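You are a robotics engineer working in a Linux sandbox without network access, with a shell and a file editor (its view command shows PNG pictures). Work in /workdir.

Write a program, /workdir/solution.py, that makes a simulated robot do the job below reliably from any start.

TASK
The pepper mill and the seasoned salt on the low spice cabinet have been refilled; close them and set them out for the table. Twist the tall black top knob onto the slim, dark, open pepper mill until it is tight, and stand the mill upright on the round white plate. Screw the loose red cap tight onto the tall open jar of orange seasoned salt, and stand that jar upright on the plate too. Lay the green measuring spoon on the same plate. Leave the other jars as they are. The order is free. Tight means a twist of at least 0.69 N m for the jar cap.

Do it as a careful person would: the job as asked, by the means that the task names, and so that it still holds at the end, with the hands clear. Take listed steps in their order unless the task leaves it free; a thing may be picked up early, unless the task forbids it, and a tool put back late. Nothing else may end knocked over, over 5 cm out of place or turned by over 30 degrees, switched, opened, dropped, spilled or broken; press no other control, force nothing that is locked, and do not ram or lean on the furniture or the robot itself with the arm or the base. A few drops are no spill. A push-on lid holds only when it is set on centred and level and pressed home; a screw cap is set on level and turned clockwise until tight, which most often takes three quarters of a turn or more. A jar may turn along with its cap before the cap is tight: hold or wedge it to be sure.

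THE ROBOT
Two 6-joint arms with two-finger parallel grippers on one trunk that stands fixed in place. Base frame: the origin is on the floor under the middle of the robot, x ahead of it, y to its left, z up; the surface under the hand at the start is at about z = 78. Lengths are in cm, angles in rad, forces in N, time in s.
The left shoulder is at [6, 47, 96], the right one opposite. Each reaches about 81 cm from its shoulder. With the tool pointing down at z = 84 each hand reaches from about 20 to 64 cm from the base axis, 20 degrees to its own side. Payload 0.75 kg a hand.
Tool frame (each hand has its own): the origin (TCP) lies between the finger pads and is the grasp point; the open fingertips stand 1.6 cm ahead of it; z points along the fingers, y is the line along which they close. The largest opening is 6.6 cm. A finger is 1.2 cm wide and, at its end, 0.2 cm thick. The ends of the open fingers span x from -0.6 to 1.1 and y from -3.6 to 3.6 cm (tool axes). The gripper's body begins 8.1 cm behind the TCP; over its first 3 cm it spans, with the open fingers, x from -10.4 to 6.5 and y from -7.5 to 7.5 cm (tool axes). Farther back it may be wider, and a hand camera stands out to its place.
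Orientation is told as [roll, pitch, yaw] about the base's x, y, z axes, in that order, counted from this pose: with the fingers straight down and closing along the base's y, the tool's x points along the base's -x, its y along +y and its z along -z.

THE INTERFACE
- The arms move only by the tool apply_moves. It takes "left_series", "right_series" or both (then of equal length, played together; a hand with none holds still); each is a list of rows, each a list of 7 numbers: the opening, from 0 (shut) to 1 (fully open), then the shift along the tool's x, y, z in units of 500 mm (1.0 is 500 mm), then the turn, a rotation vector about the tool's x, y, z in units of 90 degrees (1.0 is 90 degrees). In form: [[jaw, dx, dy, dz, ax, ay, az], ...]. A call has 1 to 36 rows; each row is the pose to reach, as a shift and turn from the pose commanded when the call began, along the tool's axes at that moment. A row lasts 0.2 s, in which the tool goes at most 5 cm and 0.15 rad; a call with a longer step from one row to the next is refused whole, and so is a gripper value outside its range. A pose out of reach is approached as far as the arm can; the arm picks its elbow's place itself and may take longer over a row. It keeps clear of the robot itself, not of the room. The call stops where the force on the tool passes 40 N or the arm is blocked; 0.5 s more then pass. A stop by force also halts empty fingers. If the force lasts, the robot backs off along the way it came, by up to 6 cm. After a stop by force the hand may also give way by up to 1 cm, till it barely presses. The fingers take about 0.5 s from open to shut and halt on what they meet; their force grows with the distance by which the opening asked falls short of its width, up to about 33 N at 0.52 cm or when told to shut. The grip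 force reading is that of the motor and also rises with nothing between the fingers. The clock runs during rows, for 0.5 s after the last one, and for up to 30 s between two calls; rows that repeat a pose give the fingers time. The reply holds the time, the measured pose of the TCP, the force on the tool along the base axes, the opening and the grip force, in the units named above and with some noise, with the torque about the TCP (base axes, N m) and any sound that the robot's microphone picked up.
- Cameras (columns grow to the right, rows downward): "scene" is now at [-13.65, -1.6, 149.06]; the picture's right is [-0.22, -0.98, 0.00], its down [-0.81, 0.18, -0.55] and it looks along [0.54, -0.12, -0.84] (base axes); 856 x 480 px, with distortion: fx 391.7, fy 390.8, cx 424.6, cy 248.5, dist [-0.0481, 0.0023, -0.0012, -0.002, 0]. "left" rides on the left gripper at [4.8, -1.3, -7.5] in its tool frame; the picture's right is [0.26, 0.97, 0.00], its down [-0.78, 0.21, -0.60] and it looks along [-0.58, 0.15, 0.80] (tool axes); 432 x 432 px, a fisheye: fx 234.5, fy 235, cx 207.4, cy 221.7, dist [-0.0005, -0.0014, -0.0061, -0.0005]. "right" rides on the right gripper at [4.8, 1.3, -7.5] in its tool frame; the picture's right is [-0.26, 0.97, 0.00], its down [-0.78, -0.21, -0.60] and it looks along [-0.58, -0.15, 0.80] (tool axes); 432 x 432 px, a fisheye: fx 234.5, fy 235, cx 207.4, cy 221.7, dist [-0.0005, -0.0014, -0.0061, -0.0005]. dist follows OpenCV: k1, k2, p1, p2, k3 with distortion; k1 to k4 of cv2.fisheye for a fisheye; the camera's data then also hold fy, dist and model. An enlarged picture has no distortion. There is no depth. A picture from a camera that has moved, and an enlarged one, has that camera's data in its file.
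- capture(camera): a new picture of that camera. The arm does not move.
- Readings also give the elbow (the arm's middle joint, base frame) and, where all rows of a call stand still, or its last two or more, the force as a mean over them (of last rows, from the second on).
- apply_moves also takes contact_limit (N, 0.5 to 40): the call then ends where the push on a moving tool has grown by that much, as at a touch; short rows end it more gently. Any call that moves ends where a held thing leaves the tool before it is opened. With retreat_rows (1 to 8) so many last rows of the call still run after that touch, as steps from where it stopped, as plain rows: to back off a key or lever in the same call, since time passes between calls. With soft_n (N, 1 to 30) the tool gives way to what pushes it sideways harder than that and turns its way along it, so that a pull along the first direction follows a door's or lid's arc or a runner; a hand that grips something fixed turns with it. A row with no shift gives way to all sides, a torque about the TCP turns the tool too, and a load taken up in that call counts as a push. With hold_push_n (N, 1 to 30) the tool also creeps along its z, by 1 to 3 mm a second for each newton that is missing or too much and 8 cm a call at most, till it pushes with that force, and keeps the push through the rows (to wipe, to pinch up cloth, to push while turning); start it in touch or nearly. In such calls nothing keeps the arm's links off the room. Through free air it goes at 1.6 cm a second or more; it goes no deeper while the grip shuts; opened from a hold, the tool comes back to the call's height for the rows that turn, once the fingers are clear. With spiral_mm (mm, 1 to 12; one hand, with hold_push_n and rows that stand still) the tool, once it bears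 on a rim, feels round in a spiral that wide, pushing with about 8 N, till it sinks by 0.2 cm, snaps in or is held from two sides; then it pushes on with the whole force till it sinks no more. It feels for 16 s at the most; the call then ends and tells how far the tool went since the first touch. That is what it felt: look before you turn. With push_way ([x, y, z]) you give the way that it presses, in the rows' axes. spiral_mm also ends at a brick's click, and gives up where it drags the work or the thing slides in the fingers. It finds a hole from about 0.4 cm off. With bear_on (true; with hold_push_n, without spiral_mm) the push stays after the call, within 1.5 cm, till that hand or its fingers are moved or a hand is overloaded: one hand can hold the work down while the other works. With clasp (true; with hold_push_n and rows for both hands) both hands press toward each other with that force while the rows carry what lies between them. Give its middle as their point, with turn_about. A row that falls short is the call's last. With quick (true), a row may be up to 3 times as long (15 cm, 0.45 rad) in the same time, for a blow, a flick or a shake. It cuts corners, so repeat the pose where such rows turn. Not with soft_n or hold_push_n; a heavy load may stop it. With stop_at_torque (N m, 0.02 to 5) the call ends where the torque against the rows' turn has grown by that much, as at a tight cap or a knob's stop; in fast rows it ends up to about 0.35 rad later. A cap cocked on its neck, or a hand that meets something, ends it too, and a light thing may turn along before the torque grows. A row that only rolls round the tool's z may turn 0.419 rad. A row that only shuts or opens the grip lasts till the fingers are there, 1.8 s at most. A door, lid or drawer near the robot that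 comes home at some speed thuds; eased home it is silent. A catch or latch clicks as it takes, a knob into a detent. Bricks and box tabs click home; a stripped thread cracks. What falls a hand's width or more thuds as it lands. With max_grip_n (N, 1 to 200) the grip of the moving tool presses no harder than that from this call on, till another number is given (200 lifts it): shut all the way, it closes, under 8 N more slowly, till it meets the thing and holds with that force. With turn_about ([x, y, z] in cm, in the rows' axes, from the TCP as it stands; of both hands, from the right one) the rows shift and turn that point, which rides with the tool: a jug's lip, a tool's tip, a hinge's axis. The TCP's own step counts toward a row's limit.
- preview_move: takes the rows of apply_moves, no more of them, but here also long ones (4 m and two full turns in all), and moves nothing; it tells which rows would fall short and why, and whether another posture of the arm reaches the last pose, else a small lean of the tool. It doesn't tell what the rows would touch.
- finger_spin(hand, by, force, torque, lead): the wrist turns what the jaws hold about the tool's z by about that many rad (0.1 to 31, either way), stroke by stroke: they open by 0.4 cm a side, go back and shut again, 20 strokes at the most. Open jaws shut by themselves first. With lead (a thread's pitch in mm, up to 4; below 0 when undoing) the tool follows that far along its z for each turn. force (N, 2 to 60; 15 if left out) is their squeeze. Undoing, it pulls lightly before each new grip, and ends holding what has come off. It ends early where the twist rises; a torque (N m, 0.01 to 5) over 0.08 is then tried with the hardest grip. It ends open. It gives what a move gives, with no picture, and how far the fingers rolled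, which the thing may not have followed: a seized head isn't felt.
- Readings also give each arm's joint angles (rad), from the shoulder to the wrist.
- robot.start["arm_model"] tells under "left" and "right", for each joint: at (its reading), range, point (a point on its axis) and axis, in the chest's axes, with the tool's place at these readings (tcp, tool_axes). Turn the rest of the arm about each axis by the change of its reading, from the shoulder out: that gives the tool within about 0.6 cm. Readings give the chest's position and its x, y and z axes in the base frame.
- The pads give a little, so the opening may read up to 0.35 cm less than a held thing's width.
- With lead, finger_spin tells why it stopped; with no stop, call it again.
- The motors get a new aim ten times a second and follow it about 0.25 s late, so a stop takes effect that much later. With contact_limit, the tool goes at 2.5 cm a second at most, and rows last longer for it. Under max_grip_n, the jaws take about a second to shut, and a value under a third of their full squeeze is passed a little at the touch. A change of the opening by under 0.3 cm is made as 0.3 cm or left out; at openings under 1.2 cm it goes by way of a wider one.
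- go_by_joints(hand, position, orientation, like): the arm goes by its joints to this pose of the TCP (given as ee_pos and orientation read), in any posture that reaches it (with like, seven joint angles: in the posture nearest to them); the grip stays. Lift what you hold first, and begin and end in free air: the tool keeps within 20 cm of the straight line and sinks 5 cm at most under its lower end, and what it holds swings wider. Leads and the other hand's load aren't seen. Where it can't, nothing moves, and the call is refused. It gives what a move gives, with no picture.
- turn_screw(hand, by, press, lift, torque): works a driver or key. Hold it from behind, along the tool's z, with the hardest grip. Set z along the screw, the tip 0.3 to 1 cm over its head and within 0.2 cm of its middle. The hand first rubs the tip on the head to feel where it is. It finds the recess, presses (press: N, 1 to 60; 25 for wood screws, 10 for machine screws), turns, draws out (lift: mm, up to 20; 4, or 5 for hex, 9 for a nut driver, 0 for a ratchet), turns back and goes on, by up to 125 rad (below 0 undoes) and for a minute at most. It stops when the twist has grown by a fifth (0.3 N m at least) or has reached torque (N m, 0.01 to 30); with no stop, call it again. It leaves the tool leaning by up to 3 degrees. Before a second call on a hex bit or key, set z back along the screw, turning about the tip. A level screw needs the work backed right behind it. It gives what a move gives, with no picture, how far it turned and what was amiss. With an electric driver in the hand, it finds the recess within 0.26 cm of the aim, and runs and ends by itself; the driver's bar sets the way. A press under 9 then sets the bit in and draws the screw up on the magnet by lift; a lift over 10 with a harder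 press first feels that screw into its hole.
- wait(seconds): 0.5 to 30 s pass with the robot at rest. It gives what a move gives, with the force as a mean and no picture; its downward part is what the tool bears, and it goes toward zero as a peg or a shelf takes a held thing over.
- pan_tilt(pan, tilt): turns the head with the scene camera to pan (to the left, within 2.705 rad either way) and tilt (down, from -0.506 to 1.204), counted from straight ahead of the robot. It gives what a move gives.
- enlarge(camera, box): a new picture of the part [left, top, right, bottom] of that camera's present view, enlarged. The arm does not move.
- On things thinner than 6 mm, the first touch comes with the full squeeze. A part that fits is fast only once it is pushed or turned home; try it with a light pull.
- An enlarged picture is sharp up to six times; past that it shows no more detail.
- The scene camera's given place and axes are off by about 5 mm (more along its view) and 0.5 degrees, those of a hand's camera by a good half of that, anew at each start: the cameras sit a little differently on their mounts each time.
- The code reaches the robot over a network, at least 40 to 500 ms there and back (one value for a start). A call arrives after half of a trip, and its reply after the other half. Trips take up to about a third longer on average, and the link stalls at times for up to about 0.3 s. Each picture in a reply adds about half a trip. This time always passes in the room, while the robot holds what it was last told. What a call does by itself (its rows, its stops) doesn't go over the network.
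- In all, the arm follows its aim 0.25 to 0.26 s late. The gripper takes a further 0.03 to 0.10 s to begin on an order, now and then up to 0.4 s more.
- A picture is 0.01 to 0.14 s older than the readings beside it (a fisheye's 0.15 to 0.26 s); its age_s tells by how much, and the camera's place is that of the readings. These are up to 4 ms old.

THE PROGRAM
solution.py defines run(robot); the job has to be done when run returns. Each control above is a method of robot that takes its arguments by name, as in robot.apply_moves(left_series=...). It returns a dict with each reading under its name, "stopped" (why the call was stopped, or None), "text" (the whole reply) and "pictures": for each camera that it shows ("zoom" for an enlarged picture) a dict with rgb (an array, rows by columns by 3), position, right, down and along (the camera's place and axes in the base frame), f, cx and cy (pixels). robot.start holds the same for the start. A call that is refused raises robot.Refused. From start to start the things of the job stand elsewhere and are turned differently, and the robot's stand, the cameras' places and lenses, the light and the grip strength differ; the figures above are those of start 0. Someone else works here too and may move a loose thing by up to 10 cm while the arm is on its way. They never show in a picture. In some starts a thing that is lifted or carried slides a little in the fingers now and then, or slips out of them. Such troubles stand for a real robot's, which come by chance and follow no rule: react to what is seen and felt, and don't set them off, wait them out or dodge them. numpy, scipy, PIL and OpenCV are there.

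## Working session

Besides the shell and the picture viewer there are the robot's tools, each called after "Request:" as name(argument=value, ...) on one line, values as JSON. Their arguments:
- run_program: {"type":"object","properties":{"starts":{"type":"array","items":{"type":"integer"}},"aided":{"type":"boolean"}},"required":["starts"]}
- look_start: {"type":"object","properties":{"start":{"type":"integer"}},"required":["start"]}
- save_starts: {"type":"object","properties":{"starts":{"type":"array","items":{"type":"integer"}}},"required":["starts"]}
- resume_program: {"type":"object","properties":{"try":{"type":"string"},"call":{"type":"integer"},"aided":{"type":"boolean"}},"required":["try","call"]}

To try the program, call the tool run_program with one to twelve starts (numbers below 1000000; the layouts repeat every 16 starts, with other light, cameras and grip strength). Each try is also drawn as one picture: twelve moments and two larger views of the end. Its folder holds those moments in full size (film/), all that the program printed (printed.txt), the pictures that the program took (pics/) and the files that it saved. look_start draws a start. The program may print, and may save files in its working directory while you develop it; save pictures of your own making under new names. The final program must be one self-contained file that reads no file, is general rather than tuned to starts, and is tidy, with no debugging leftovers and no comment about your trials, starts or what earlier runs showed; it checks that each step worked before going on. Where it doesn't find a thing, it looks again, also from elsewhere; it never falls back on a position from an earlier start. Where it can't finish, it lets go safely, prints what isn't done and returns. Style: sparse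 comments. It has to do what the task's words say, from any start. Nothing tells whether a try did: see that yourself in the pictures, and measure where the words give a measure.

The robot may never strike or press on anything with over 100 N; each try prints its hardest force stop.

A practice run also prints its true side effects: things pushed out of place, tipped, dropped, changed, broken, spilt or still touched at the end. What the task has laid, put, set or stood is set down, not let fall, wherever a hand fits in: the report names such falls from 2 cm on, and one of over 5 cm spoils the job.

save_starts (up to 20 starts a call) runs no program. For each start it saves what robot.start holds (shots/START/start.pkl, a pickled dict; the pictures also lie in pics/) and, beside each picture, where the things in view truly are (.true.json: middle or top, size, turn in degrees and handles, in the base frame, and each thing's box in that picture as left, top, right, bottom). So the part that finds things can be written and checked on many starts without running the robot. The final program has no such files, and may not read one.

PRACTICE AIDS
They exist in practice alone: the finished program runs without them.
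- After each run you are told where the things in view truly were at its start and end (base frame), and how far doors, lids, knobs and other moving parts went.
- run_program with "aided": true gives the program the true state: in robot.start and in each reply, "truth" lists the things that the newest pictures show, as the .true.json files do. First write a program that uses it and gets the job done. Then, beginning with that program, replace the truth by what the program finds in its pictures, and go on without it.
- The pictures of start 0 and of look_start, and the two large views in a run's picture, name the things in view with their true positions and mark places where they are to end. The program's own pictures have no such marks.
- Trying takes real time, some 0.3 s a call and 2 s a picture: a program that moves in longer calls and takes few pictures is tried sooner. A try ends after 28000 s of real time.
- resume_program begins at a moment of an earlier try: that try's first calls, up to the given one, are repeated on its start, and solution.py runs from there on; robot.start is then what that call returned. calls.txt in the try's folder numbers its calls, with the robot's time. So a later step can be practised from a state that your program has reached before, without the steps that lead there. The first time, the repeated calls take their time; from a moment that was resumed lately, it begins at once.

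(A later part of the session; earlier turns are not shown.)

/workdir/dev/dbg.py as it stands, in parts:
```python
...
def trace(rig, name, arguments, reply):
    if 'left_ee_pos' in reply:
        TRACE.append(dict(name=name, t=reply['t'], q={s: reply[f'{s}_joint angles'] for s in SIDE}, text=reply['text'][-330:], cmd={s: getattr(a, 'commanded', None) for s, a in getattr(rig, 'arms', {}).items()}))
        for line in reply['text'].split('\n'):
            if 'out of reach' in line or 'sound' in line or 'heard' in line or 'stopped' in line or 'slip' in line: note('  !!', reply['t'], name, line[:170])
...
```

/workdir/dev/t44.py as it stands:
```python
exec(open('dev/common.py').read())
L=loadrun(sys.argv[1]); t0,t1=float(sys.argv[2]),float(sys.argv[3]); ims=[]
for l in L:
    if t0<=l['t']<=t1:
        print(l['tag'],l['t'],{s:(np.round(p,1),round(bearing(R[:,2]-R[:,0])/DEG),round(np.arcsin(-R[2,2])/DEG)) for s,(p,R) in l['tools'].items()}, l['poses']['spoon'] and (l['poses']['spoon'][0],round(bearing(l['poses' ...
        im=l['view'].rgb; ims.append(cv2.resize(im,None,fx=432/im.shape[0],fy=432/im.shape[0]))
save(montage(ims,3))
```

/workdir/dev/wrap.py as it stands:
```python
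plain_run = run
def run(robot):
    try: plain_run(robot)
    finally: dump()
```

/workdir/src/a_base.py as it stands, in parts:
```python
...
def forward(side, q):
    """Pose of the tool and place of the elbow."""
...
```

View /workdir/runs/022_start32/film.png

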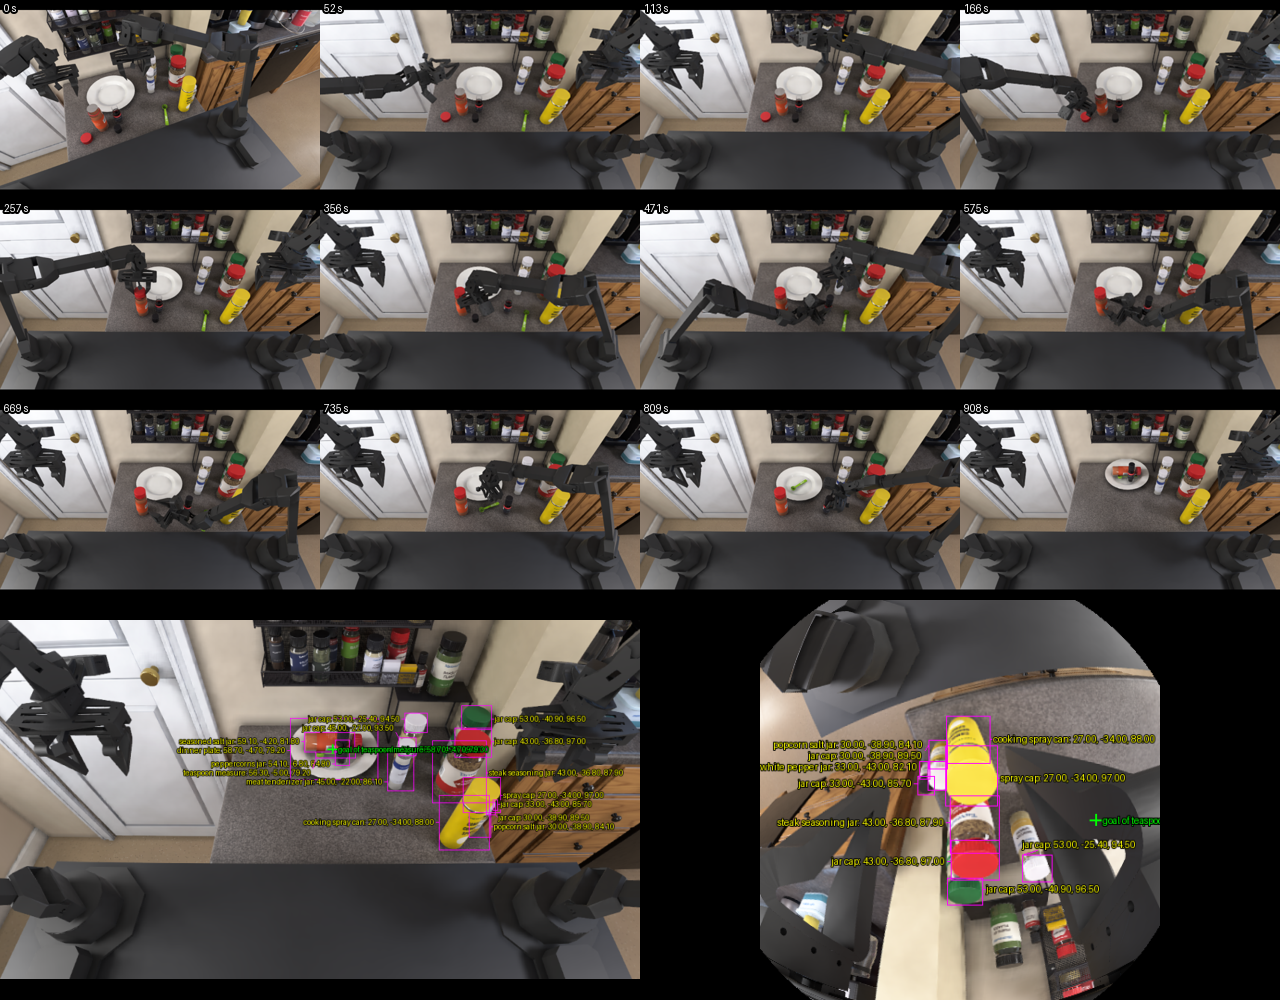

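```bash
cd /workdir && python3 dev/t44.py 022_start32 845 900 | cut -c1-170; awk '$0 ~ /8[5-8][0-9]\./' runs/022_start32/calls.txt | cut -c1-200 | head -30; python3 - <<'EOF'
exec(open('dev/common.py').read())
T=pickle.load(open('runs/022_start32/trace.pkl','rb'))
for r in T:
    if 855<r['t']<885:
        p,R,_=forward('left',np.delete(r['q']['left'],2)); print(r['t'],r['name'],p,repr(r['text'][-330:])[:100])
EOF
```

```text
left 856.4 {'left': (array([28.2, 15.4, 91.1]), -60, 15), 'right': (array([ 19.7, -34. , 112.9]), 0, 89)} (array([50.3 ,  0.6 , 78.67]), 134)
left 879.5 {'left': (array([53.6,  3.8, 95.3]), -45, 14), 'right': (array([ 19.7, -34. , 113. ]), 0, 89)} (array([50.3 ,  0.6 , 78.67]), 134)
scene 879.5 {'left': (array([53.6,  3.8, 95.3]), -45, 14), 'right': (array([ 19.7, -34. , 113. ]), 0, 89)} (array([50.3 ,  0.6 , 78.67]), 134)
scene 894.4 {'left': (array([ 19.9,  33.9, 112.9]), 0, 90), 'right': (array([ 19.7, -34.1, 113. ]), 0, 90)} (array([50.3 ,  0.6 , 78.67]), 134)
395 850.7 s go_by_joints
396 854.9 s apply_moves
397 856.4 s wait
398 856.9 s capture
399 859.2 s apply_moves
400 860.8 s apply_moves
401 863.0 s apply_moves
402 864.6 s apply_moves
403 866.4 s apply_moves
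404 867.0 s capture
405 870.6 s apply_moves
406 878.0 s apply_moves
407 879.5 s wait
408 880.0 s capture
409 880.8 s enlarge
410 882.9 s apply_moves
411 886.5 s apply_moves
412 888.2 s apply_moves
413 889.8 s go_by_joints
856.4 wait [26.85 14.2  91.54] ', 3.92, 2.22]\nright_ft_torque: [0.13, -0.11, 0.0]\nright_opening: 5.78\nright_grasp_force: 0.1\nri
859.2 apply_moves [28.42 11.39 90.6 ] " 5.78\nright_grasp_force: 0.0\nright_joint angles: [0.756, -0.522, 0.0, 1.833, -0.038, 1.871, 0.74]
860.8 apply_moves [28.51 11.21 90.41] " 5.78\nright_grasp_force: 0.0\nright_joint angles: [0.756, -0.524, 0.0, 1.833, -0.038, 1.871, 0.74]
863.0 apply_moves [30.13  8.4  89.65] " 5.78\nright_grasp_force: 0.0\nright_joint angles: [0.756, -0.524, 0.0, 1.833, -0.038, 1.871, 0.74]
864.6 apply_moves [30.16  8.36 89.59] " 5.78\nright_grasp_force: 0.0\nright_joint angles: [0.756, -0.524, 0.0, 1.833, -0.038, 1.871, 0.74]
866.4 apply_moves [30.17  8.32 89.58] " 5.78\nright_grasp_force: 0.1\nright_joint angles: [0.756, -0.524, 0.0, 1.833, -0.038, 1.871, 0.74]
870.6 apply_moves [30.    8.33 94.13] ": 5.78\nright_grasp_force: 0.0\nright_joint angles: [0.756, -0.525, 0.0, 1.833, -0.038, 1.871, 0.74
878.0 apply_moves [52.29  2.08 95.57] "right_grasp_force: 0.0\nright_joint angles: [0.756, -0.525, 0.0, 1.833, -0.038, 1.871, 0.74]\nright
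879.5 wait [52.3   2.06 95.62] ', 0.86]\nright_ft_torque: [0.05, -0.02, 0.0]\nright_opening: 5.78\nright_grasp_force: 0.1\nright_jo
882.9 apply_moves [52.25  1.97 95.22] "_grasp_force: 0.1\nright_joint angles: [0.756, -0.527, 0.0, 1.833, -0.038, 1.871, 0.74]\nright_elbo
```

View /workdir/dev/z.png

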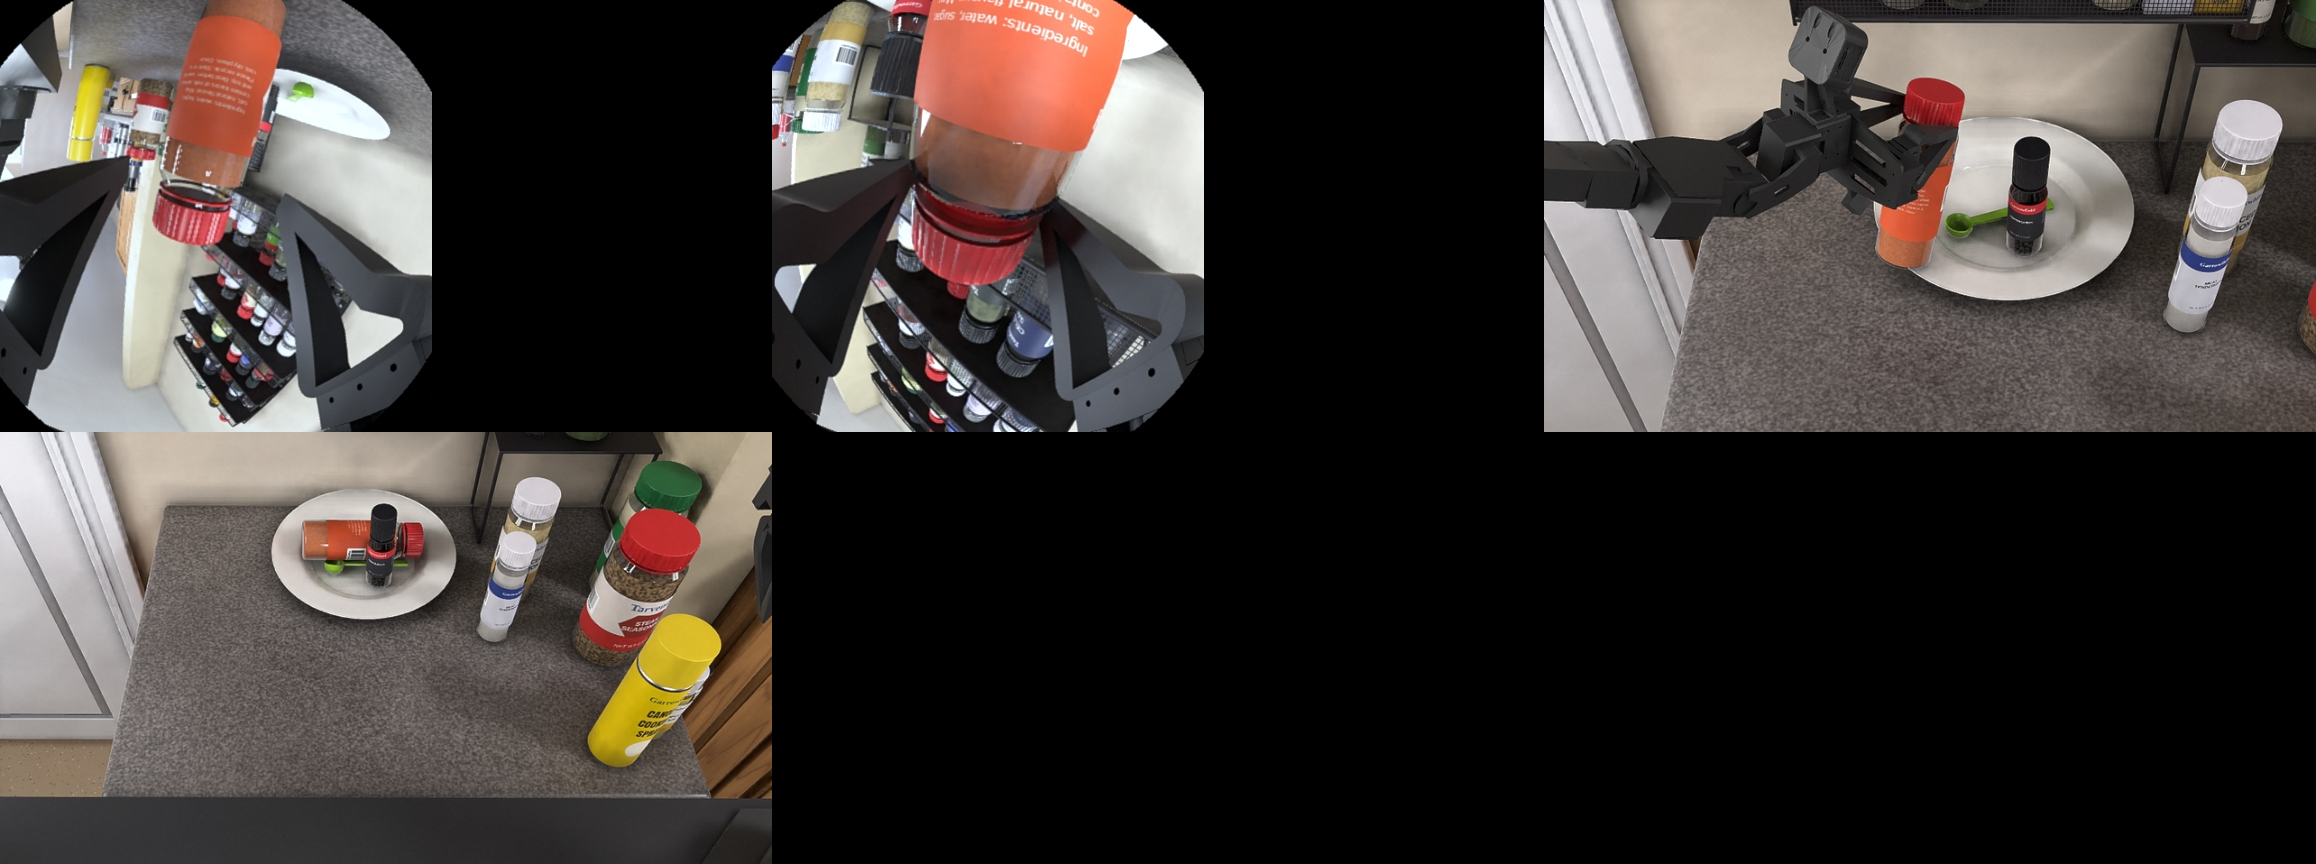

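```bash
cd /workdir && grep -v '^    ' runs/022_start39/notes.txt | sed -n '/FORCED/,$p' | cut -c1-200 | head -24; echo; grep -v '^    ' runs/022_start35/notes.txt | sed -n '/FORCED/,$p' | cut -c1-200 | head -14; echo; grep -A4 'TROUBLE 166' -B4 runs/022_start41/notes.txt | cut -c1-200; python3 dev/t44.py 022_start39 555 580 | cut -c1-200
```

```text
FORCED DROP spoon [ 39.41 -18.95  88.4 ] spoon [35.7, -21.8, 78.7] yaw -6 tilt 180
TROUBLE 493.6 the spoon slipped out of the right hand
  search spoon [ 35.66 -21.22  78.  ] [0. 0. 1.] 0.77 0.79 48 True
make way ('pepper mill', 'left', array([32., 19., 78.])) 18.5 from 56.0
STEP 498.5 move pepper mill
grasp pepper mill left pitch 60 miss [-0.15 -0.15 -0.16] width 3.48 pepper mill [32.6, -12.1, 84.3] yaw 167 tilt 0
  grip pepper mill [4.65 0.05 8.55] change [1.23 0.06 2.3 ] turn [-0.  0.  0.] 0.56 124
put pepper mill [32. 19. 78.] miss [ 0.23 -0.09 -0.  ] pepper mill [32.0, 18.5, 84.2] yaw 149 tilt 1
  -> pepper mill [32.0, 18.6, 84.2] yaw 150 tilt 0
STEP 559.1 lay spoon
  refit spoon [ 35.38 -21.39  78.  ] moved [-0.29 -0.17  0.  ] 0.66 48
grasp spoon right pitch 52 miss [ 0.09 -0.01 -0.07] width 0.0 spoon [35.7, -21.8, 78.7] yaw -6 tilt 180
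TROUBLE 575.3 the spoon wasn't caught
  refit spoon [ 35.67 -21.21  78.  ] moved [0.29 0.17 0.  ] 0.79 48
make way ('spoon', 'right', array([ 32., -29.,  78.])) 16.6 from 56.0
STEP 587.1 move spoon
grasp spoon right pitch 90 miss [-0.03 -0.02  0.  ] width 0.0 spoon [35.7, -21.8, 78.7] yaw -6 tilt 180
TROUBLE 606.4 the spoon wasn't caught
make way ('spoon', 'right', array([ 32., -29.,  78.])) 17.6 from 56.0
STEP 614.3 move spoon
grasp spoon right pitch 90 miss [ 0.   -0.1   0.08] width 0.0 spoon [35.7, -21.8, 78.7] yaw -6 tilt 180
TROUBLE 631.0 the spoon wasn't caught
make way ('spoon', 'right', array([ 32., -29.,  78.])) 18.6 from 56.0
STEP 638.4 move spoon

FORCED DROP salt jar [45.42  4.14 94.35] salt jar [45.6, -2.3, 82.3] yaw 83 tilt 98
TROUBLE 675.5 the salt jar slipped out of the right hand
  search salt jar [40.62 -2.45 79.99] [ 0.   -0.01  1.  ] 0.31 0.31 50 True
  refit spoon [50.85 -7.69 78.75] moved [ 0.8  -0.81  0.07] 0.52 47
  search salt jar [39.95 -2.53 79.92] [0.   0.02 1.  ] 0.20 0.21 72 True
  search salt jar [36.21 -2.12 81.51] [ 1.   -0.06 -0.  ] 0.56 0.59 53 True
make way None inf from 14.0
TROUBLE 691.4 no way to go on
make way None inf from 14.0
TROUBLE 691.4 no way to go on
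make way None inf from 14.0
TROUBLE 691.4 no way to go on

grasp spoon right pitch 62 miss [0.03 0.02 0.16] width 1.06 spoon [25.7, -12.7, 78.4] yaw -70 tilt 6
  grip spoon [1.81 0.04 1.4 ] change [ 0.2   0.04 -0.37] turn [-0. -0. -0.] 0.70 56
  refit salt jar [30.66  4.66 78.  ] moved [-0.57 -0.06  0.  ] 0.25 52
  search salt jar [29.15  4.42 78.  ] [ 0. -0.  1.] 0.38 0.51 52 True
TROUBLE 166.2 the salt jar has moved
  grip spoon [2.42 0.07 1.44] change [0.6  0.03 0.04] turn [ 0. -0.  0.] 0.72 63
put spoon [49.92 -7.8  79.21] miss [ 0.05 -0.04 -0.14] spoon [50.0, -7.9, 79.4] yaw 54 tilt 0
  -> spoon [50.0, -7.8, 79.4] yaw 54 tilt 0
STEP 191.5 close pepper mill
scene 559.1 {'left': (array([ 19.9,  34.2, 113.1]), 0, 90), 'right': (array([ 19.9, -34.2, 113.3]), 0, 89)} (array([ 35.66, -21.22,  78.  ]), -5)
right 567.9 {'left': (array([ 19.9,  34.2, 113.3]), 0, 89), 'right': (array([ 31.7, -20.9,  85.4]), -5, 52)} (array([ 35.67, -21.21,  78.  ]), -5)
```

View /workdir/dev/z.png

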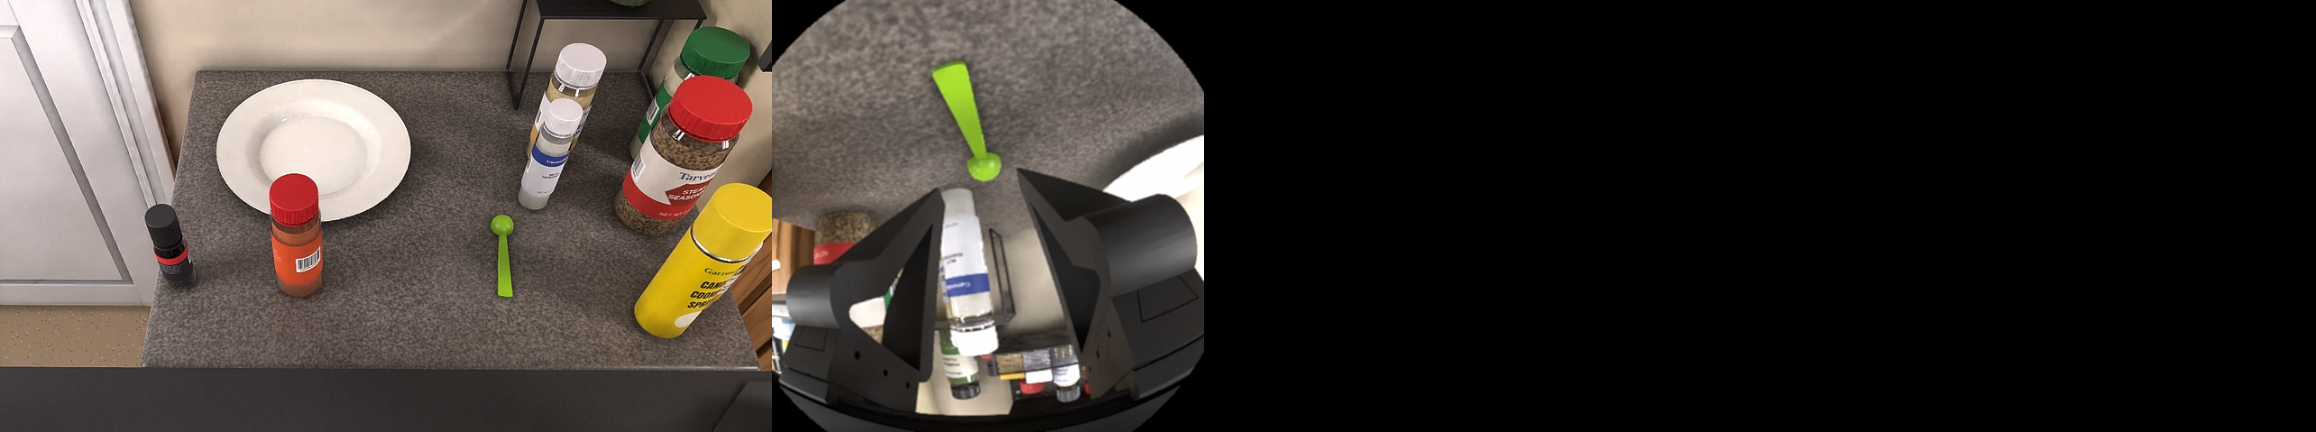

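```bash
cd /workdir; wc -l src/*.py; cat build.sh; cat src/a_base.py src/b_rig.py
```

```text
  284 src/a_base.py
  281 src/b_rig.py
   33 src/c_body.py
  236 src/d_see.py
  207 src/e_world.py
  120 src/f_plan.py
  204 src/g_look.py
  145 src/h_hands.py
  166 src/i_screw.py
  155 src/z_job.py
 1831 total
#!/bin/bash
# build.sh [experiment file | final]
cd /workdir
if [ "$1" = final ]; then cat src/[a-z]_*.py | grep -v '#dbg' > solution.py
elif [ -n "$1" ]; then cat src/[a-z]_*.py dev/dbg.py $1 > solution.py
else cat src/[a-z]_*.py dev/dbg.py dev/wrap.py > solution.py; fi
python3 -m py_compile solution.py
"""Cap the pepper mill and the salt jar, and set them out on the plate with the spoon.

Lengths are in cm, angles in rad. A pose is (position, 3x3 matrix of the tool's axes).
"""
import contextlib
import copy

import cv2
import numpy as np
from scipy import ndimage
from scipy.optimize import least_squares
from scipy.sparse.csgraph import dijkstra
from scipy.spatial.transform import Rotation

TABLE = 78.0
UP = np.array([0.0, 0.0, 1.0])
DEG = np.pi / 180


class Trouble(Exception):
    """A step did not work out."""


class Stuck(Trouble):
    """No step is left that could be tried."""


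# ---------------------------------------------------------------- geometry

def norm(v):
    return np.linalg.norm(v, axis=-1)


def unit(v):
    v = np.asarray(v, float)
    return v / (norm(v)[..., None] + 1e-12)


def rot(v):
    return cv2.Rodrigues(np.asarray(v, float))[0]


def rotvec(R):
    return Rotation.from_matrix(R).as_rotvec()


def rx(a):
    c, s = np.cos(a), np.sin(a)
    return np.array([[1, 0, 0], [0, c, -s], [0, s, c]])


def ry(a):
    c, s = np.cos(a), np.sin(a)
    return np.array([[c, 0, s], [0, 1, 0], [-s, 0, c]])


def rz(a):
    c, s = np.cos(a), np.sin(a)
    return np.array([[c, -s, 0], [s, c, 0], [0, 0, 1]])


def heading(a):
    return np.array([np.cos(a), np.sin(a), 0.0])


def bearing(v):
    return np.arctan2(v[1], v[0])


def wrap(a):
    return (a + np.pi) % (2 * np.pi) - np.pi


def at_height(p, z):
    return np.array([p[0], p[1], z], float)


def angle_between(a, b):
    return np.arccos(np.clip(unit(a) @ unit(b), -1, 1))


def turn_onto(a, b):
    return rot(unit(np.cross(a, b)) * angle_between(a, b))


def blend(a, b, t):
    return a[0] + t * (b[0] - a[0]), a[1] @ rot(t * rotvec(a[1].T @ b[1]))


def shifted(pose, by):
    return pose[0] + by, pose[1]


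def backed(pose, by):
    return shifted(pose, -by * pose[1][:, 2])


def turned(pose, R, about):
    return about + R @ (pose[0] - about), R @ pose[1]


def compose(a, b):
    return a[0] + a[1] @ b[0], a[1] @ b[1]


def invert(a):
    return -a[1].T @ a[0], a[1].T


# -------------------------------------------------------------- kinematics

SIDE = {"left": -1, "right": 1}
UPPER_ARM = np.array([5.955, 0.0, 30.0])
FOREARM = 30.0
HAND = 19.975
FLANGE = np.array([[0.0, 0, 1], [0, 1, 0], [-1, 0, 0]])
Q_LOW = np.array([-2.9, -1.7, 0.68, -1.5, -1.7, -2.9])
Q_HIGH = np.array([2.9, 1.12, 2.9, 1.5, 2.08, 2.9])


def tool_axes(yaw, pitch=np.pi / 2, roll=0.0):
    """Fingers pointing along the heading yaw and down by pitch."""
    return rz(yaw) @ ry(pitch) @ rx(roll) @ FLANGE


def shoulder(side):
    return np.array([6.0, -47.0 * SIDE[side], 96.0])


def forward(side, q):
    """Pose of the tool and place of the elbow."""
    s = SIDE[side]
    upper = rz(s * q[0]) @ ry(q[1])
    elbow = shoulder(side) + upper @ UPPER_ARM
    fore = upper @ ry(q[2] - np.pi / 2)
    R = fore @ rx(s * q[3]) @ ry(q[4]) @ rx(s * q[5]) @ FLANGE
    return elbow + FOREARM * fore[:, 0] + HAND * R[:, 2], R, elbow


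def inverse(side, pose):
    """Joint angles with the elbow up and the forearm rolled least, or None out of reach."""
    s, (p, R) = SIDE[side], pose
    d = p - HAND * R[:, 2] - shoulder(side)
    span, upper = norm(d), norm(UPPER_ARM)
    if not 8 < span < upper + FOREARM - 0.01:
        return None
    crook = np.arctan2(UPPER_ARM[0], UPPER_ARM[2])
    lift = np.arccos(d[2] / span) - crook - np.arccos((upper ** 2 + span ** 2 - FOREARM ** 2) / (2 * upper * span))
    bend = np.pi + crook - np.arccos((upper ** 2 + FOREARM ** 2 - span ** 2) / (2 * upper * FOREARM))
    M = (rz(bearing(d)) @ ry(lift + bend - np.pi / 2)).T @ R @ FLANGE.T
    g = 1.0 if M[2, 0] <= 0 else -1.0
    return np.array([s * bearing(d), lift, bend, s * np.arctan2(g * M[1, 0], -g * M[2, 0]),
                     g * np.arccos(np.clip(M[0, 0], -1, 1)), s * np.arctan2(g * M[0, 1], g * M[0, 2])])


# ----------------------------------------------------------------- cameras

class View:
    """A picture with its lens and pose."""

    def __init__(self, picture):
        self.rgb = picture["rgb"]
        self.p = np.array(picture["position"], float)
        u, _, vt = np.linalg.svd(np.array([picture["right"], picture["down"], picture["along"]], float).T)
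        self.R = u @ vt
        self.f = np.array([picture["f"], picture.get("fy", picture["f"])])
        self.c = np.array([picture["cx"], picture["cy"]])
        self.model = picture.get("model")
        self.k = np.array(picture.get("dist", np.zeros(5)), float)

    def posed(self, p, R):
        other = copy.copy(self)
        other.p, other.R = p, R
        return other

    def _stretch(self, t):
        t2, k = np.minimum(t * t, 1.6), self.k
        return 1 + t2 * (k[0] + t2 * (k[1] + t2 * (k[2] + t2 * k[3])))

    def project(self, points):
        d = (np.asarray(points, float) - self.p) @ self.R
        if self.model == "fisheye":
            r = np.hypot(d[..., 0], d[..., 1]) + 1e-9
            t = np.arctan2(r, d[..., 2])
            return d[..., :2] * (t * self._stretch(t) / r)[..., None] * self.f + self.c
        xy = d[..., :2] / np.maximum(d[..., 2:], 1e-3)
        if self.model:
            x, y = xy[..., 0], xy[..., 1]
            r2, (k1, k2, p1, p2, k3) = np.minimum(x * x + y * y, 3), self.k
            m = 1 + r2 * (k1 + r2 * (k2 + r2 * k3))
            xy = np.stack([x * m + 2 * p1 * x * y + p2 * (r2 + 2 * x * x),
                           y * m + p1 * (r2 + 2 * y * y) + 2 * p2 * x * y], -1)
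        return xy * self.f + self.c

    def rays(self, pixels):
        xy = (np.asarray(pixels, float) - self.c) / self.f
        if self.model == "fisheye":
            r = t = norm(xy) + 1e-9
            for _ in range(6):
                t = r / self._stretch(t)
            d = np.concatenate([xy * (np.sin(t) / r)[..., None], np.cos(t)[..., None]], -1)
        else:
            if self.model:
                xy = cv2.undistortPoints(xy.reshape(-1, 1, 2), np.eye(3), self.k).reshape(xy.shape)
            d = unit(np.concatenate([xy, np.ones(xy.shape[:-1] + (1,))], -1))
        return d @ self.R.T

    def hit(self, pixels, z):
        d = self.rays(pixels)
        return self.p + d * ((z - self.p[2]) / d[..., 2])[..., None]

    def inside(self, pixels, margin=2):
        h, w = self.rgb.shape[:2]
        ok = (pixels >= margin).all(-1) & (pixels[..., 0] < w - margin) & (pixels[..., 1] < h - margin)
        return ok & (norm(pixels - self.c) < self.f[0]) if self.model == "fisheye" else ok


def sample(image, pixels):
    uv = np.asarray(pixels, np.float32)
    flat = uv.reshape(-1, uv.shape[-2] if uv.ndim > 1 else 1, 2)
    out = cv2.remap(image, flat[..., 0], flat[..., 1], cv2.INTER_LINEAR, borderValue=0)
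    return out.reshape(uv.shape[:-1] + image.shape[2:])


# ---------------------------------------- locating a camera by the top's grain

CELL = 0.1
GRID = np.stack(np.meshgrid(np.arange(17, 72, CELL), np.arange(-48, 34, CELL), [TABLE], indexing="ij"), -1)[:, :, 0]


def grain(view):
    """The view laid flat on the cabinet top: its fine pattern, and where that may be the top."""
    pixels = view.project(GRID)
    rgb = sample(view.rgb, pixels).astype(np.float32)
    grey = np.log(rgb.mean(2) + 5)
    fine = cv2.GaussianBlur(grey, (0, 0), 1.0) - cv2.GaussianBlur(grey, (0, 0), 4)
    smooth = cv2.GaussianBlur(rgb, (0, 0), 1.5)
    ok = view.inside(pixels) & (np.ptp(smooth, axis=2) < 0.35 * smooth.max(2)) & (np.abs(fine) < 0.25)
    ok = cv2.erode(ok.astype(np.uint8), np.ones((7, 7))) > 0
    return (ok * fine / np.sqrt(cv2.GaussianBlur(fine * fine * ok, (0, 0), 6) + 1e-4)).astype(np.float32), ok


def match_grain(view, chart, search, half):
    """Pairs of a pixel of the view and the point of the chart that looks the same."""
    pattern, ok = grain(view)
    padded = cv2.copyMakeBorder(chart, *[search] * 4, cv2.BORDER_CONSTANT, value=0)
    seen, found = [], []
    for i in range(half, GRID.shape[0] - half, 22):
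        for j in range(half, GRID.shape[1] - half, 22):
            patch = np.s_[i - half:i + half, j - half:j + half]
            if not ok[i, j] or ok[patch].mean() < 0.85 or unit(view.p - GRID[i, j])[2] < 0.45:
                continue
            window = padded[i - half:i + half + 2 * search, j - half:j + half + 2 * search]
            m = cv2.matchTemplate(window, pattern[patch], cv2.TM_CCORR) / (2 * half) ** 2
            _, best, _, (b, a) = cv2.minMaxLoc(m)
            if best > 0.27 and 0 < a < 2 * search and 0 < b < 2 * search:
                da = (m[a - 1, b] - m[a + 1, b]) / (2 * (m[a - 1, b] - 2 * best + m[a + 1, b]))
                db = (m[a, b - 1] - m[a, b + 1]) / (2 * (m[a, b - 1] - 2 * best + m[a, b + 1]))
                seen.append(GRID[i, j] - [CELL / 2, CELL / 2, 0])
                found.append(seen[-1] + CELL * np.array([a + da - search, b + db - search, 0]))
    return view.project(np.reshape(seen, (-1, 3))), np.reshape(found, (-1, 3))


def locate(view, chart):
    """Rays in the camera's axes and the chart points they meet, or None."""
    for search, half in ((50, 20), (10, 16), (4, 16)):
        pixels, points = match_grain(view, chart, search, half)
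        if len(points) < 12:
            return None
        if search > 10:
            rays = view.rays(pixels) @ view.R
            good = cv2.solvePnPRansac(points - view.p, rays[:, :2] / rays[:, 2:], np.eye(3), None,
                                      reprojectionError=0.012, iterationsCount=500, flags=cv2.SOLVEPNP_AP3P)[3]
            if good is None or len(good) < 8:
                return None
            pixels, points = pixels[good[:, 0]], points[good[:, 0]]
        fit = least_squares(lambda x: (view.posed(view.p + x[:3], rot(x[3:]) @ view.R).project(points) - pixels).ravel(),
                            np.zeros(6), loss="cauchy", f_scale=1.0)
        view = view.posed(view.p + fit.x[:3], rot(fit.x[3:]) @ view.R)
    good = np.flatnonzero(norm(fit.fun.reshape(-1, 2)) < 0.8)
    if len(good) < 25:
        return None
    good = good[::len(good) // 90 + 1]
    return view.rays(pixels[good]) @ view.R, points[good]


# ------------------------------------------------------------- the robot

FULL_OPENING = 6.6
STRAIGHT_WRIST = 0.12
ARM_SPREAD = np.array([2 * DEG] * 6 + [0.3] * 3 + [0.4 * DEG] * 3 + [0.15, 0.15, 0.25] + [0.15 * DEG] * 3)
HEAD_SPREAD = np.array([0.5, 0.5, 1.2] + [0.6 * DEG] * 3)


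# How far a joint's aim must lie beyond it, going either way: a constant and a part of the load's moment.
LAGS = {1: np.array([[2, 7.5, 1.5, 1.3, 2.4, 2.4], [0, -1.7, 0, 0, -7.5, 0]]) / 1e3,
        -1: np.array([[-2, -9.5, -12.5, -0.6, -3.3, -1], [0, -5.1, 0, 0, -11, 0]]) / 1e3}


def moments(side, q):
    """What the arm's weight puts on each joint, in relative units."""
    p, R, elbow = forward(side, q)
    out, wrist = heading(SIDE[side] * q[0]), p - HAND * R[:, 2]
    hand = 0.035 * (p - wrist) @ out
    fore = hand + 0.11 * (wrist - elbow) @ out
    return np.array([0, fore + 0.19 * (elbow - shoulder(side)) @ out, fore, 0, hand * np.cos(q[3]), 0])


def true_joints(side, q, errors):
    """Joint readings corrected for their zero and for the sag under the arm's weight."""
    return q + errors[:6] + (moments(side, q) - [0, 6, 3, 0, 0, 0]) * [0, errors[15], errors[16], 0, errors[17], 0]


def true_camera(side, q, view, errors):
    p0, R0, _ = forward(side, q)
    p, R, _ = forward(side, true_joints(side, q, errors))
    return p + errors[12:15] + R @ (R0.T @ (view.p - p0) + errors[6:9]), R @ rot(errors[9:12]) @ R0.T @ view.R


class Arm:
    """One arm, moved by true poses; it allows for the errors of its readings and for friction."""

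    def __init__(self, rig, side):
        self.rig, self.side = rig, side
        self.errors = np.zeros(len(ARM_SPREAD))
        self.opening = FULL_OPENING
        self.load = None
        self.extra_lag = {1: np.zeros(6), -1: np.zeros(6)}
        self.commanded = self.q

    def reading(self, name):
        return self.rig.readings[f"{self.side}_{name}"]

    @property
    def q(self):
        return np.delete(self.reading("joint angles"), 2)

    @property
    def partner(self):
        return next(arm for arm in self.rig.arms.values() if arm is not self)

    @property
    def balls(self):
        return arm_balls(self, self.q, hand_balls(self.side, self.reading("opening")))

    def pose_at(self, q):
        p, R, _ = forward(self.side, true_joints(self.side, q, self.errors))
        return p + self.errors[12:15], R

    @property
    def pose(self):
        return self.pose_at(self.q)

    def joints(self, pose):
        """The readings at which the tool truly has this pose, or None."""
        q = inverse(self.side, shifted(pose, -self.errors[12:15]))
        if q is None:
            return None
        q = 2 * q - true_joints(self.side, q, self.errors)
        return q if (q > Q_LOW).all() and (q < Q_HIGH).all() else None

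    def between(self, a, b, step):
        (p0, R0, _), (p1, R1, _) = forward(self.side, a), forward(self.side, b)
        n = int(max(norm(p1 - p0) / step, np.abs(b - a).sum() / (0.06 * step + 0.03),
                    norm(rotvec(R0.T @ R1)) / (0.06 + 0.018 * step))) + 1
        return [a + (b - a) * (i + 1) / n for i in range(n)]

    def line(self, start, end, step=2.0):
        n = int(max(norm(end[0] - start[0]) / step, norm(rotvec(start[1].T @ end[1])) / 0.2)) + 1
        path = [self.joints(blend(start, end, (i + 1) / n)) for i in range(n)]
        return None if any(q is None for q in path) else path

    def send(self, aims):
        """Play joint aims as rows; gives the reason for a stop, or None."""
        p0, R0, _ = forward(self.side, self.commanded)
        rows = []
        for q in aims:
            p, R, _ = forward(self.side, q)
            rows.append([self.opening / FULL_OPENING, *(R0.T @ (p - p0) / 50), *(rotvec(R0.T @ R) / (np.pi / 2))])
        reply = self.rig.call("apply_moves", **{f"{self.side}_series": np.round(rows, 6).tolist()})
        stopped = reply["stopped"] or ("out of reach" if "hand out of reach" in reply["text"] else None)
        self.commanded = self.q if stopped else aims[-1]
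        return stopped

    def hop(self, aim):
        """Go by the joints: rows can't be trusted to pass a straight wrist."""
        p, R, _ = forward(self.side, aim)
        angles = Rotation.from_matrix(R @ tool_axes(0).T).as_euler("xyz")
        stopped = self.rig.call("go_by_joints", hand=self.side, position=p.tolist(), orientation=angles.tolist(),
                                like=np.insert(aim, 2, 0).tolist())["stopped"]
        self.commanded = self.q if stopped else aim
        return stopped

    def play(self, aims):
        while aims:
            bent = [abs(aim[4]) > STRAIGHT_WRIST for aim in aims] + [False]
            if bent[0] or not any(bent):
                count = min(bent.index(False) or len(aims), 36)
                stopped = self.send(aims[:count])
            else:
                count = bent.index(True) + 1
                stopped = self.hop(aims[count - 1])
            if stopped:
                return stopped
            aims = aims[count:]
        return None

    def lag(self, ways, q):
        ahead, back = (LAGS[s][0] + LAGS[s][1] * moments(self.side, q) + self.extra_lag[s] for s in (1, -1))
        return (ahead + back) / 2 + ways * (ahead - back) / 2

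    def subdivided(self, start, path, step):
        return [q for a, b in zip([start] + path, path) for q in self.between(a, b, step)]

    def follow(self, path, step=2.5, touching=False):
        """Go through these joint readings, each joint led by the lag it shows in its direction.
        In free air, what is missed at the end corrects the lags."""
        fine = self.subdivided(self.q, path, step)
        lead, ways, anchor, aims = self.commanded - self.q, np.zeros(6), self.q, []
        for q in fine:
            going = np.abs(q - anchor) > 0.002
            ways, anchor = np.where(going, np.sign(q - anchor), ways), np.where(going, q, anchor)
            lag = self.lag(ways, q)
            insist = (ways * lead > ways * lag) & (len(fine) == 1 and not touching)
            aims.append(q + np.where((ways == 0) | insist, lead, lag))
        stopped = self.play(self.subdivided(self.commanded, aims + aims[-1:] * 2, 4.5))
        if not stopped and not touching:
            missed = np.clip(fine[-1] - self.q, -0.012, 0.012)
            for sign in (1, -1):
                self.extra_lag[sign] += missed * (0.1 * (ways != 0) + 0.15 * (ways == sign))
        return stopped

    def go(self, pose, step=2.0, touching=False):
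        path = self.line(self.pose, pose, step)
        if path is None:
            raise Trouble(f"the {self.side} hand can't reach {np.round(pose[0], 1)}")
        return self.follow(path, step, touching)

    def miss(self, pose):
        p, R = self.pose
        return max(norm(pose[0] - p), 10 * norm(rotvec(R.T @ pose[1])))

    def reach(self, pose, step=2.0, within=0.12):
        """Go to a pose in free air and correct until the readings agree."""
        for _ in range(5):
            if self.go(pose, step):
                raise Trouble(f"the {self.side} arm was stopped")
            if self.miss(pose) < within:
                break

    def bear(self, down):
        """Take the lead off the joints, so that the hand stays put when jostled, and lean down a little."""
        q = self.joints(shifted(self.pose, -down * UP))
        self.play(self.between(self.commanded, (self.q if q is None else q) + self.lag(0, self.q), 0.5))

    def roll(self, by, step=0.13):
        count = int(abs(by) / step) + 1
        return self.play([self.commanded + [0, 0, 0, 0, 0, SIDE[self.side] * by * (i + 1) / count] for i in range(count)])

    def roll_friction(self):
        """The torque about the vertical that is read while the empty hand rolls clockwise."""
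        torques = []
        for _ in range(4):
            self.roll(3 * DEG)
            torques.append(self.reading("ft_torque")[2])
        self.roll(-12 * DEG)
        return np.mean(torques[1:])

    def jaws(self, opening):
        self.opening = min(opening, FULL_OPENING)
        self.send([self.commanded] * 3)
        return self.reading("opening")


class Rig:
    """The robot with both arms and its cameras, calibrated against the cabinet top."""

    def __init__(self, robot):
        self.robot = robot
        self.readings = robot.start
        self.arms = {side: Arm(self, side) for side in SIDE}
        self.head = np.zeros(6)
        self.scene = self.chart = None
        self.sightings, self.calibrated = [], False

    def call(self, name, **arguments):
        try:
            reply = getattr(self.robot, name)(**arguments)
        except self.robot.Refused as refusal:
            raise Trouble(f"{name} was refused: {refusal}") from None
        trace(self, name, arguments, reply)  #dbg
        if "left_ee_pos" in reply:
            self.readings = reply
        return reply

    def true_scene(self, view, head=None):
        head = self.head if head is None else head
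        return view.posed(view.p + view.R @ head[:3], view.R @ rot(head[3:]))

    def aim_head(self, pan, tilt):
        self.call("pan_tilt", pan=pan, tilt=tilt)
        self.scene = View(self.call("capture", camera="scene")["pictures"]["scene"])

    def zoom(self, point, times):
        """An enlarged scene picture round a point, as the camera gives it."""
        h, w = self.scene.rgb.shape[:2]
        half = np.array([w, h]) / (2 * times)
        centre = np.clip(self.true_scene(self.scene).project(point), half, [w, h] - half)
        box = [int(round(v)) for v in (*(centre - half), *(centre + half))]
        return View(self.call("enlarge", camera="scene", box=box)["pictures"]["zoom"])

    def make_chart(self, views):
        self.chart, self.chart_view = np.zeros(GRID.shape[:2], np.float32), views[0]
        self.sightings = []
        for view in views:
            pattern, ok = grain(view)
            self.chart[ok] = pattern[ok]

    def hand_picture(self, arm):
        self.call("wait", seconds=0.5)
        return View(self.call("capture", camera=arm.side)["pictures"][arm.side]), arm.q

    def sight(self, arm, view, q):
        """Keep what a hand's picture tells about that arm's errors."""
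        pairs = locate(view, self.chart)
        if pairs is not None:
            rays, points = pairs
            self.sightings.append((arm.side, q, view, rays, (points - self.chart_view.p) @ self.chart_view.R))

    def calibrate(self):
        n = len(ARM_SPREAD)
        spread = np.r_[HEAD_SPREAD, ARM_SPREAD, ARM_SPREAD]
        place = {"left": slice(6, 6 + n), "right": slice(6 + n, 6 + 2 * n)}

        def misfit(x, sighting):
            side, q, view, rays, chart_rays = sighting
            scene = self.true_scene(self.chart_view, x[:6])
            d = chart_rays @ scene.R.T
            p, R = true_camera(side, q, view, x[place[side]])
            seen = unit((scene.p + d * (TABLE - scene.p[2]) / d[:, 2:] - p) @ R)
            return (seen - rays).ravel() * 3000 / np.sqrt(len(rays))

        def solve():
            x = np.zeros(len(spread))
            for _ in range(3):
                H, g = np.diag(spread ** -2.0), x / spread ** 2
                for sighting in self.sightings:
                    r = misfit(x, sighting)
                    J = np.zeros((len(r), len(x)))
                    for i in np.r_[0:6, place[sighting[0]]]:
                        J[:, i] = (misfit(x + 1e-5 * (np.arange(len(x)) == i), sighting) - r) / 1e-5
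                    H, g = H + J.T @ J, g + J.T @ r
                x = x - np.linalg.solve(H, g)
            return x, [norm(misfit(x, sighting)) for sighting in self.sightings]

        x, misfits = solve()
        while max(misfits, default=0) > 10:
            del self.sightings[np.argmax(misfits)]
            x, misfits = solve()
        note('calibration', np.array(misfits))  #dbg
        if any(sum(sighting[0] == side for sighting in self.sightings) < 4 for side in SIDE):
            raise Trouble("the hands' cameras couldn't be matched with the head's")
        self.head, self.calibrated = x[:6], True
        for side, arm in self.arms.items():
            arm.errors = x[place[side]]
```

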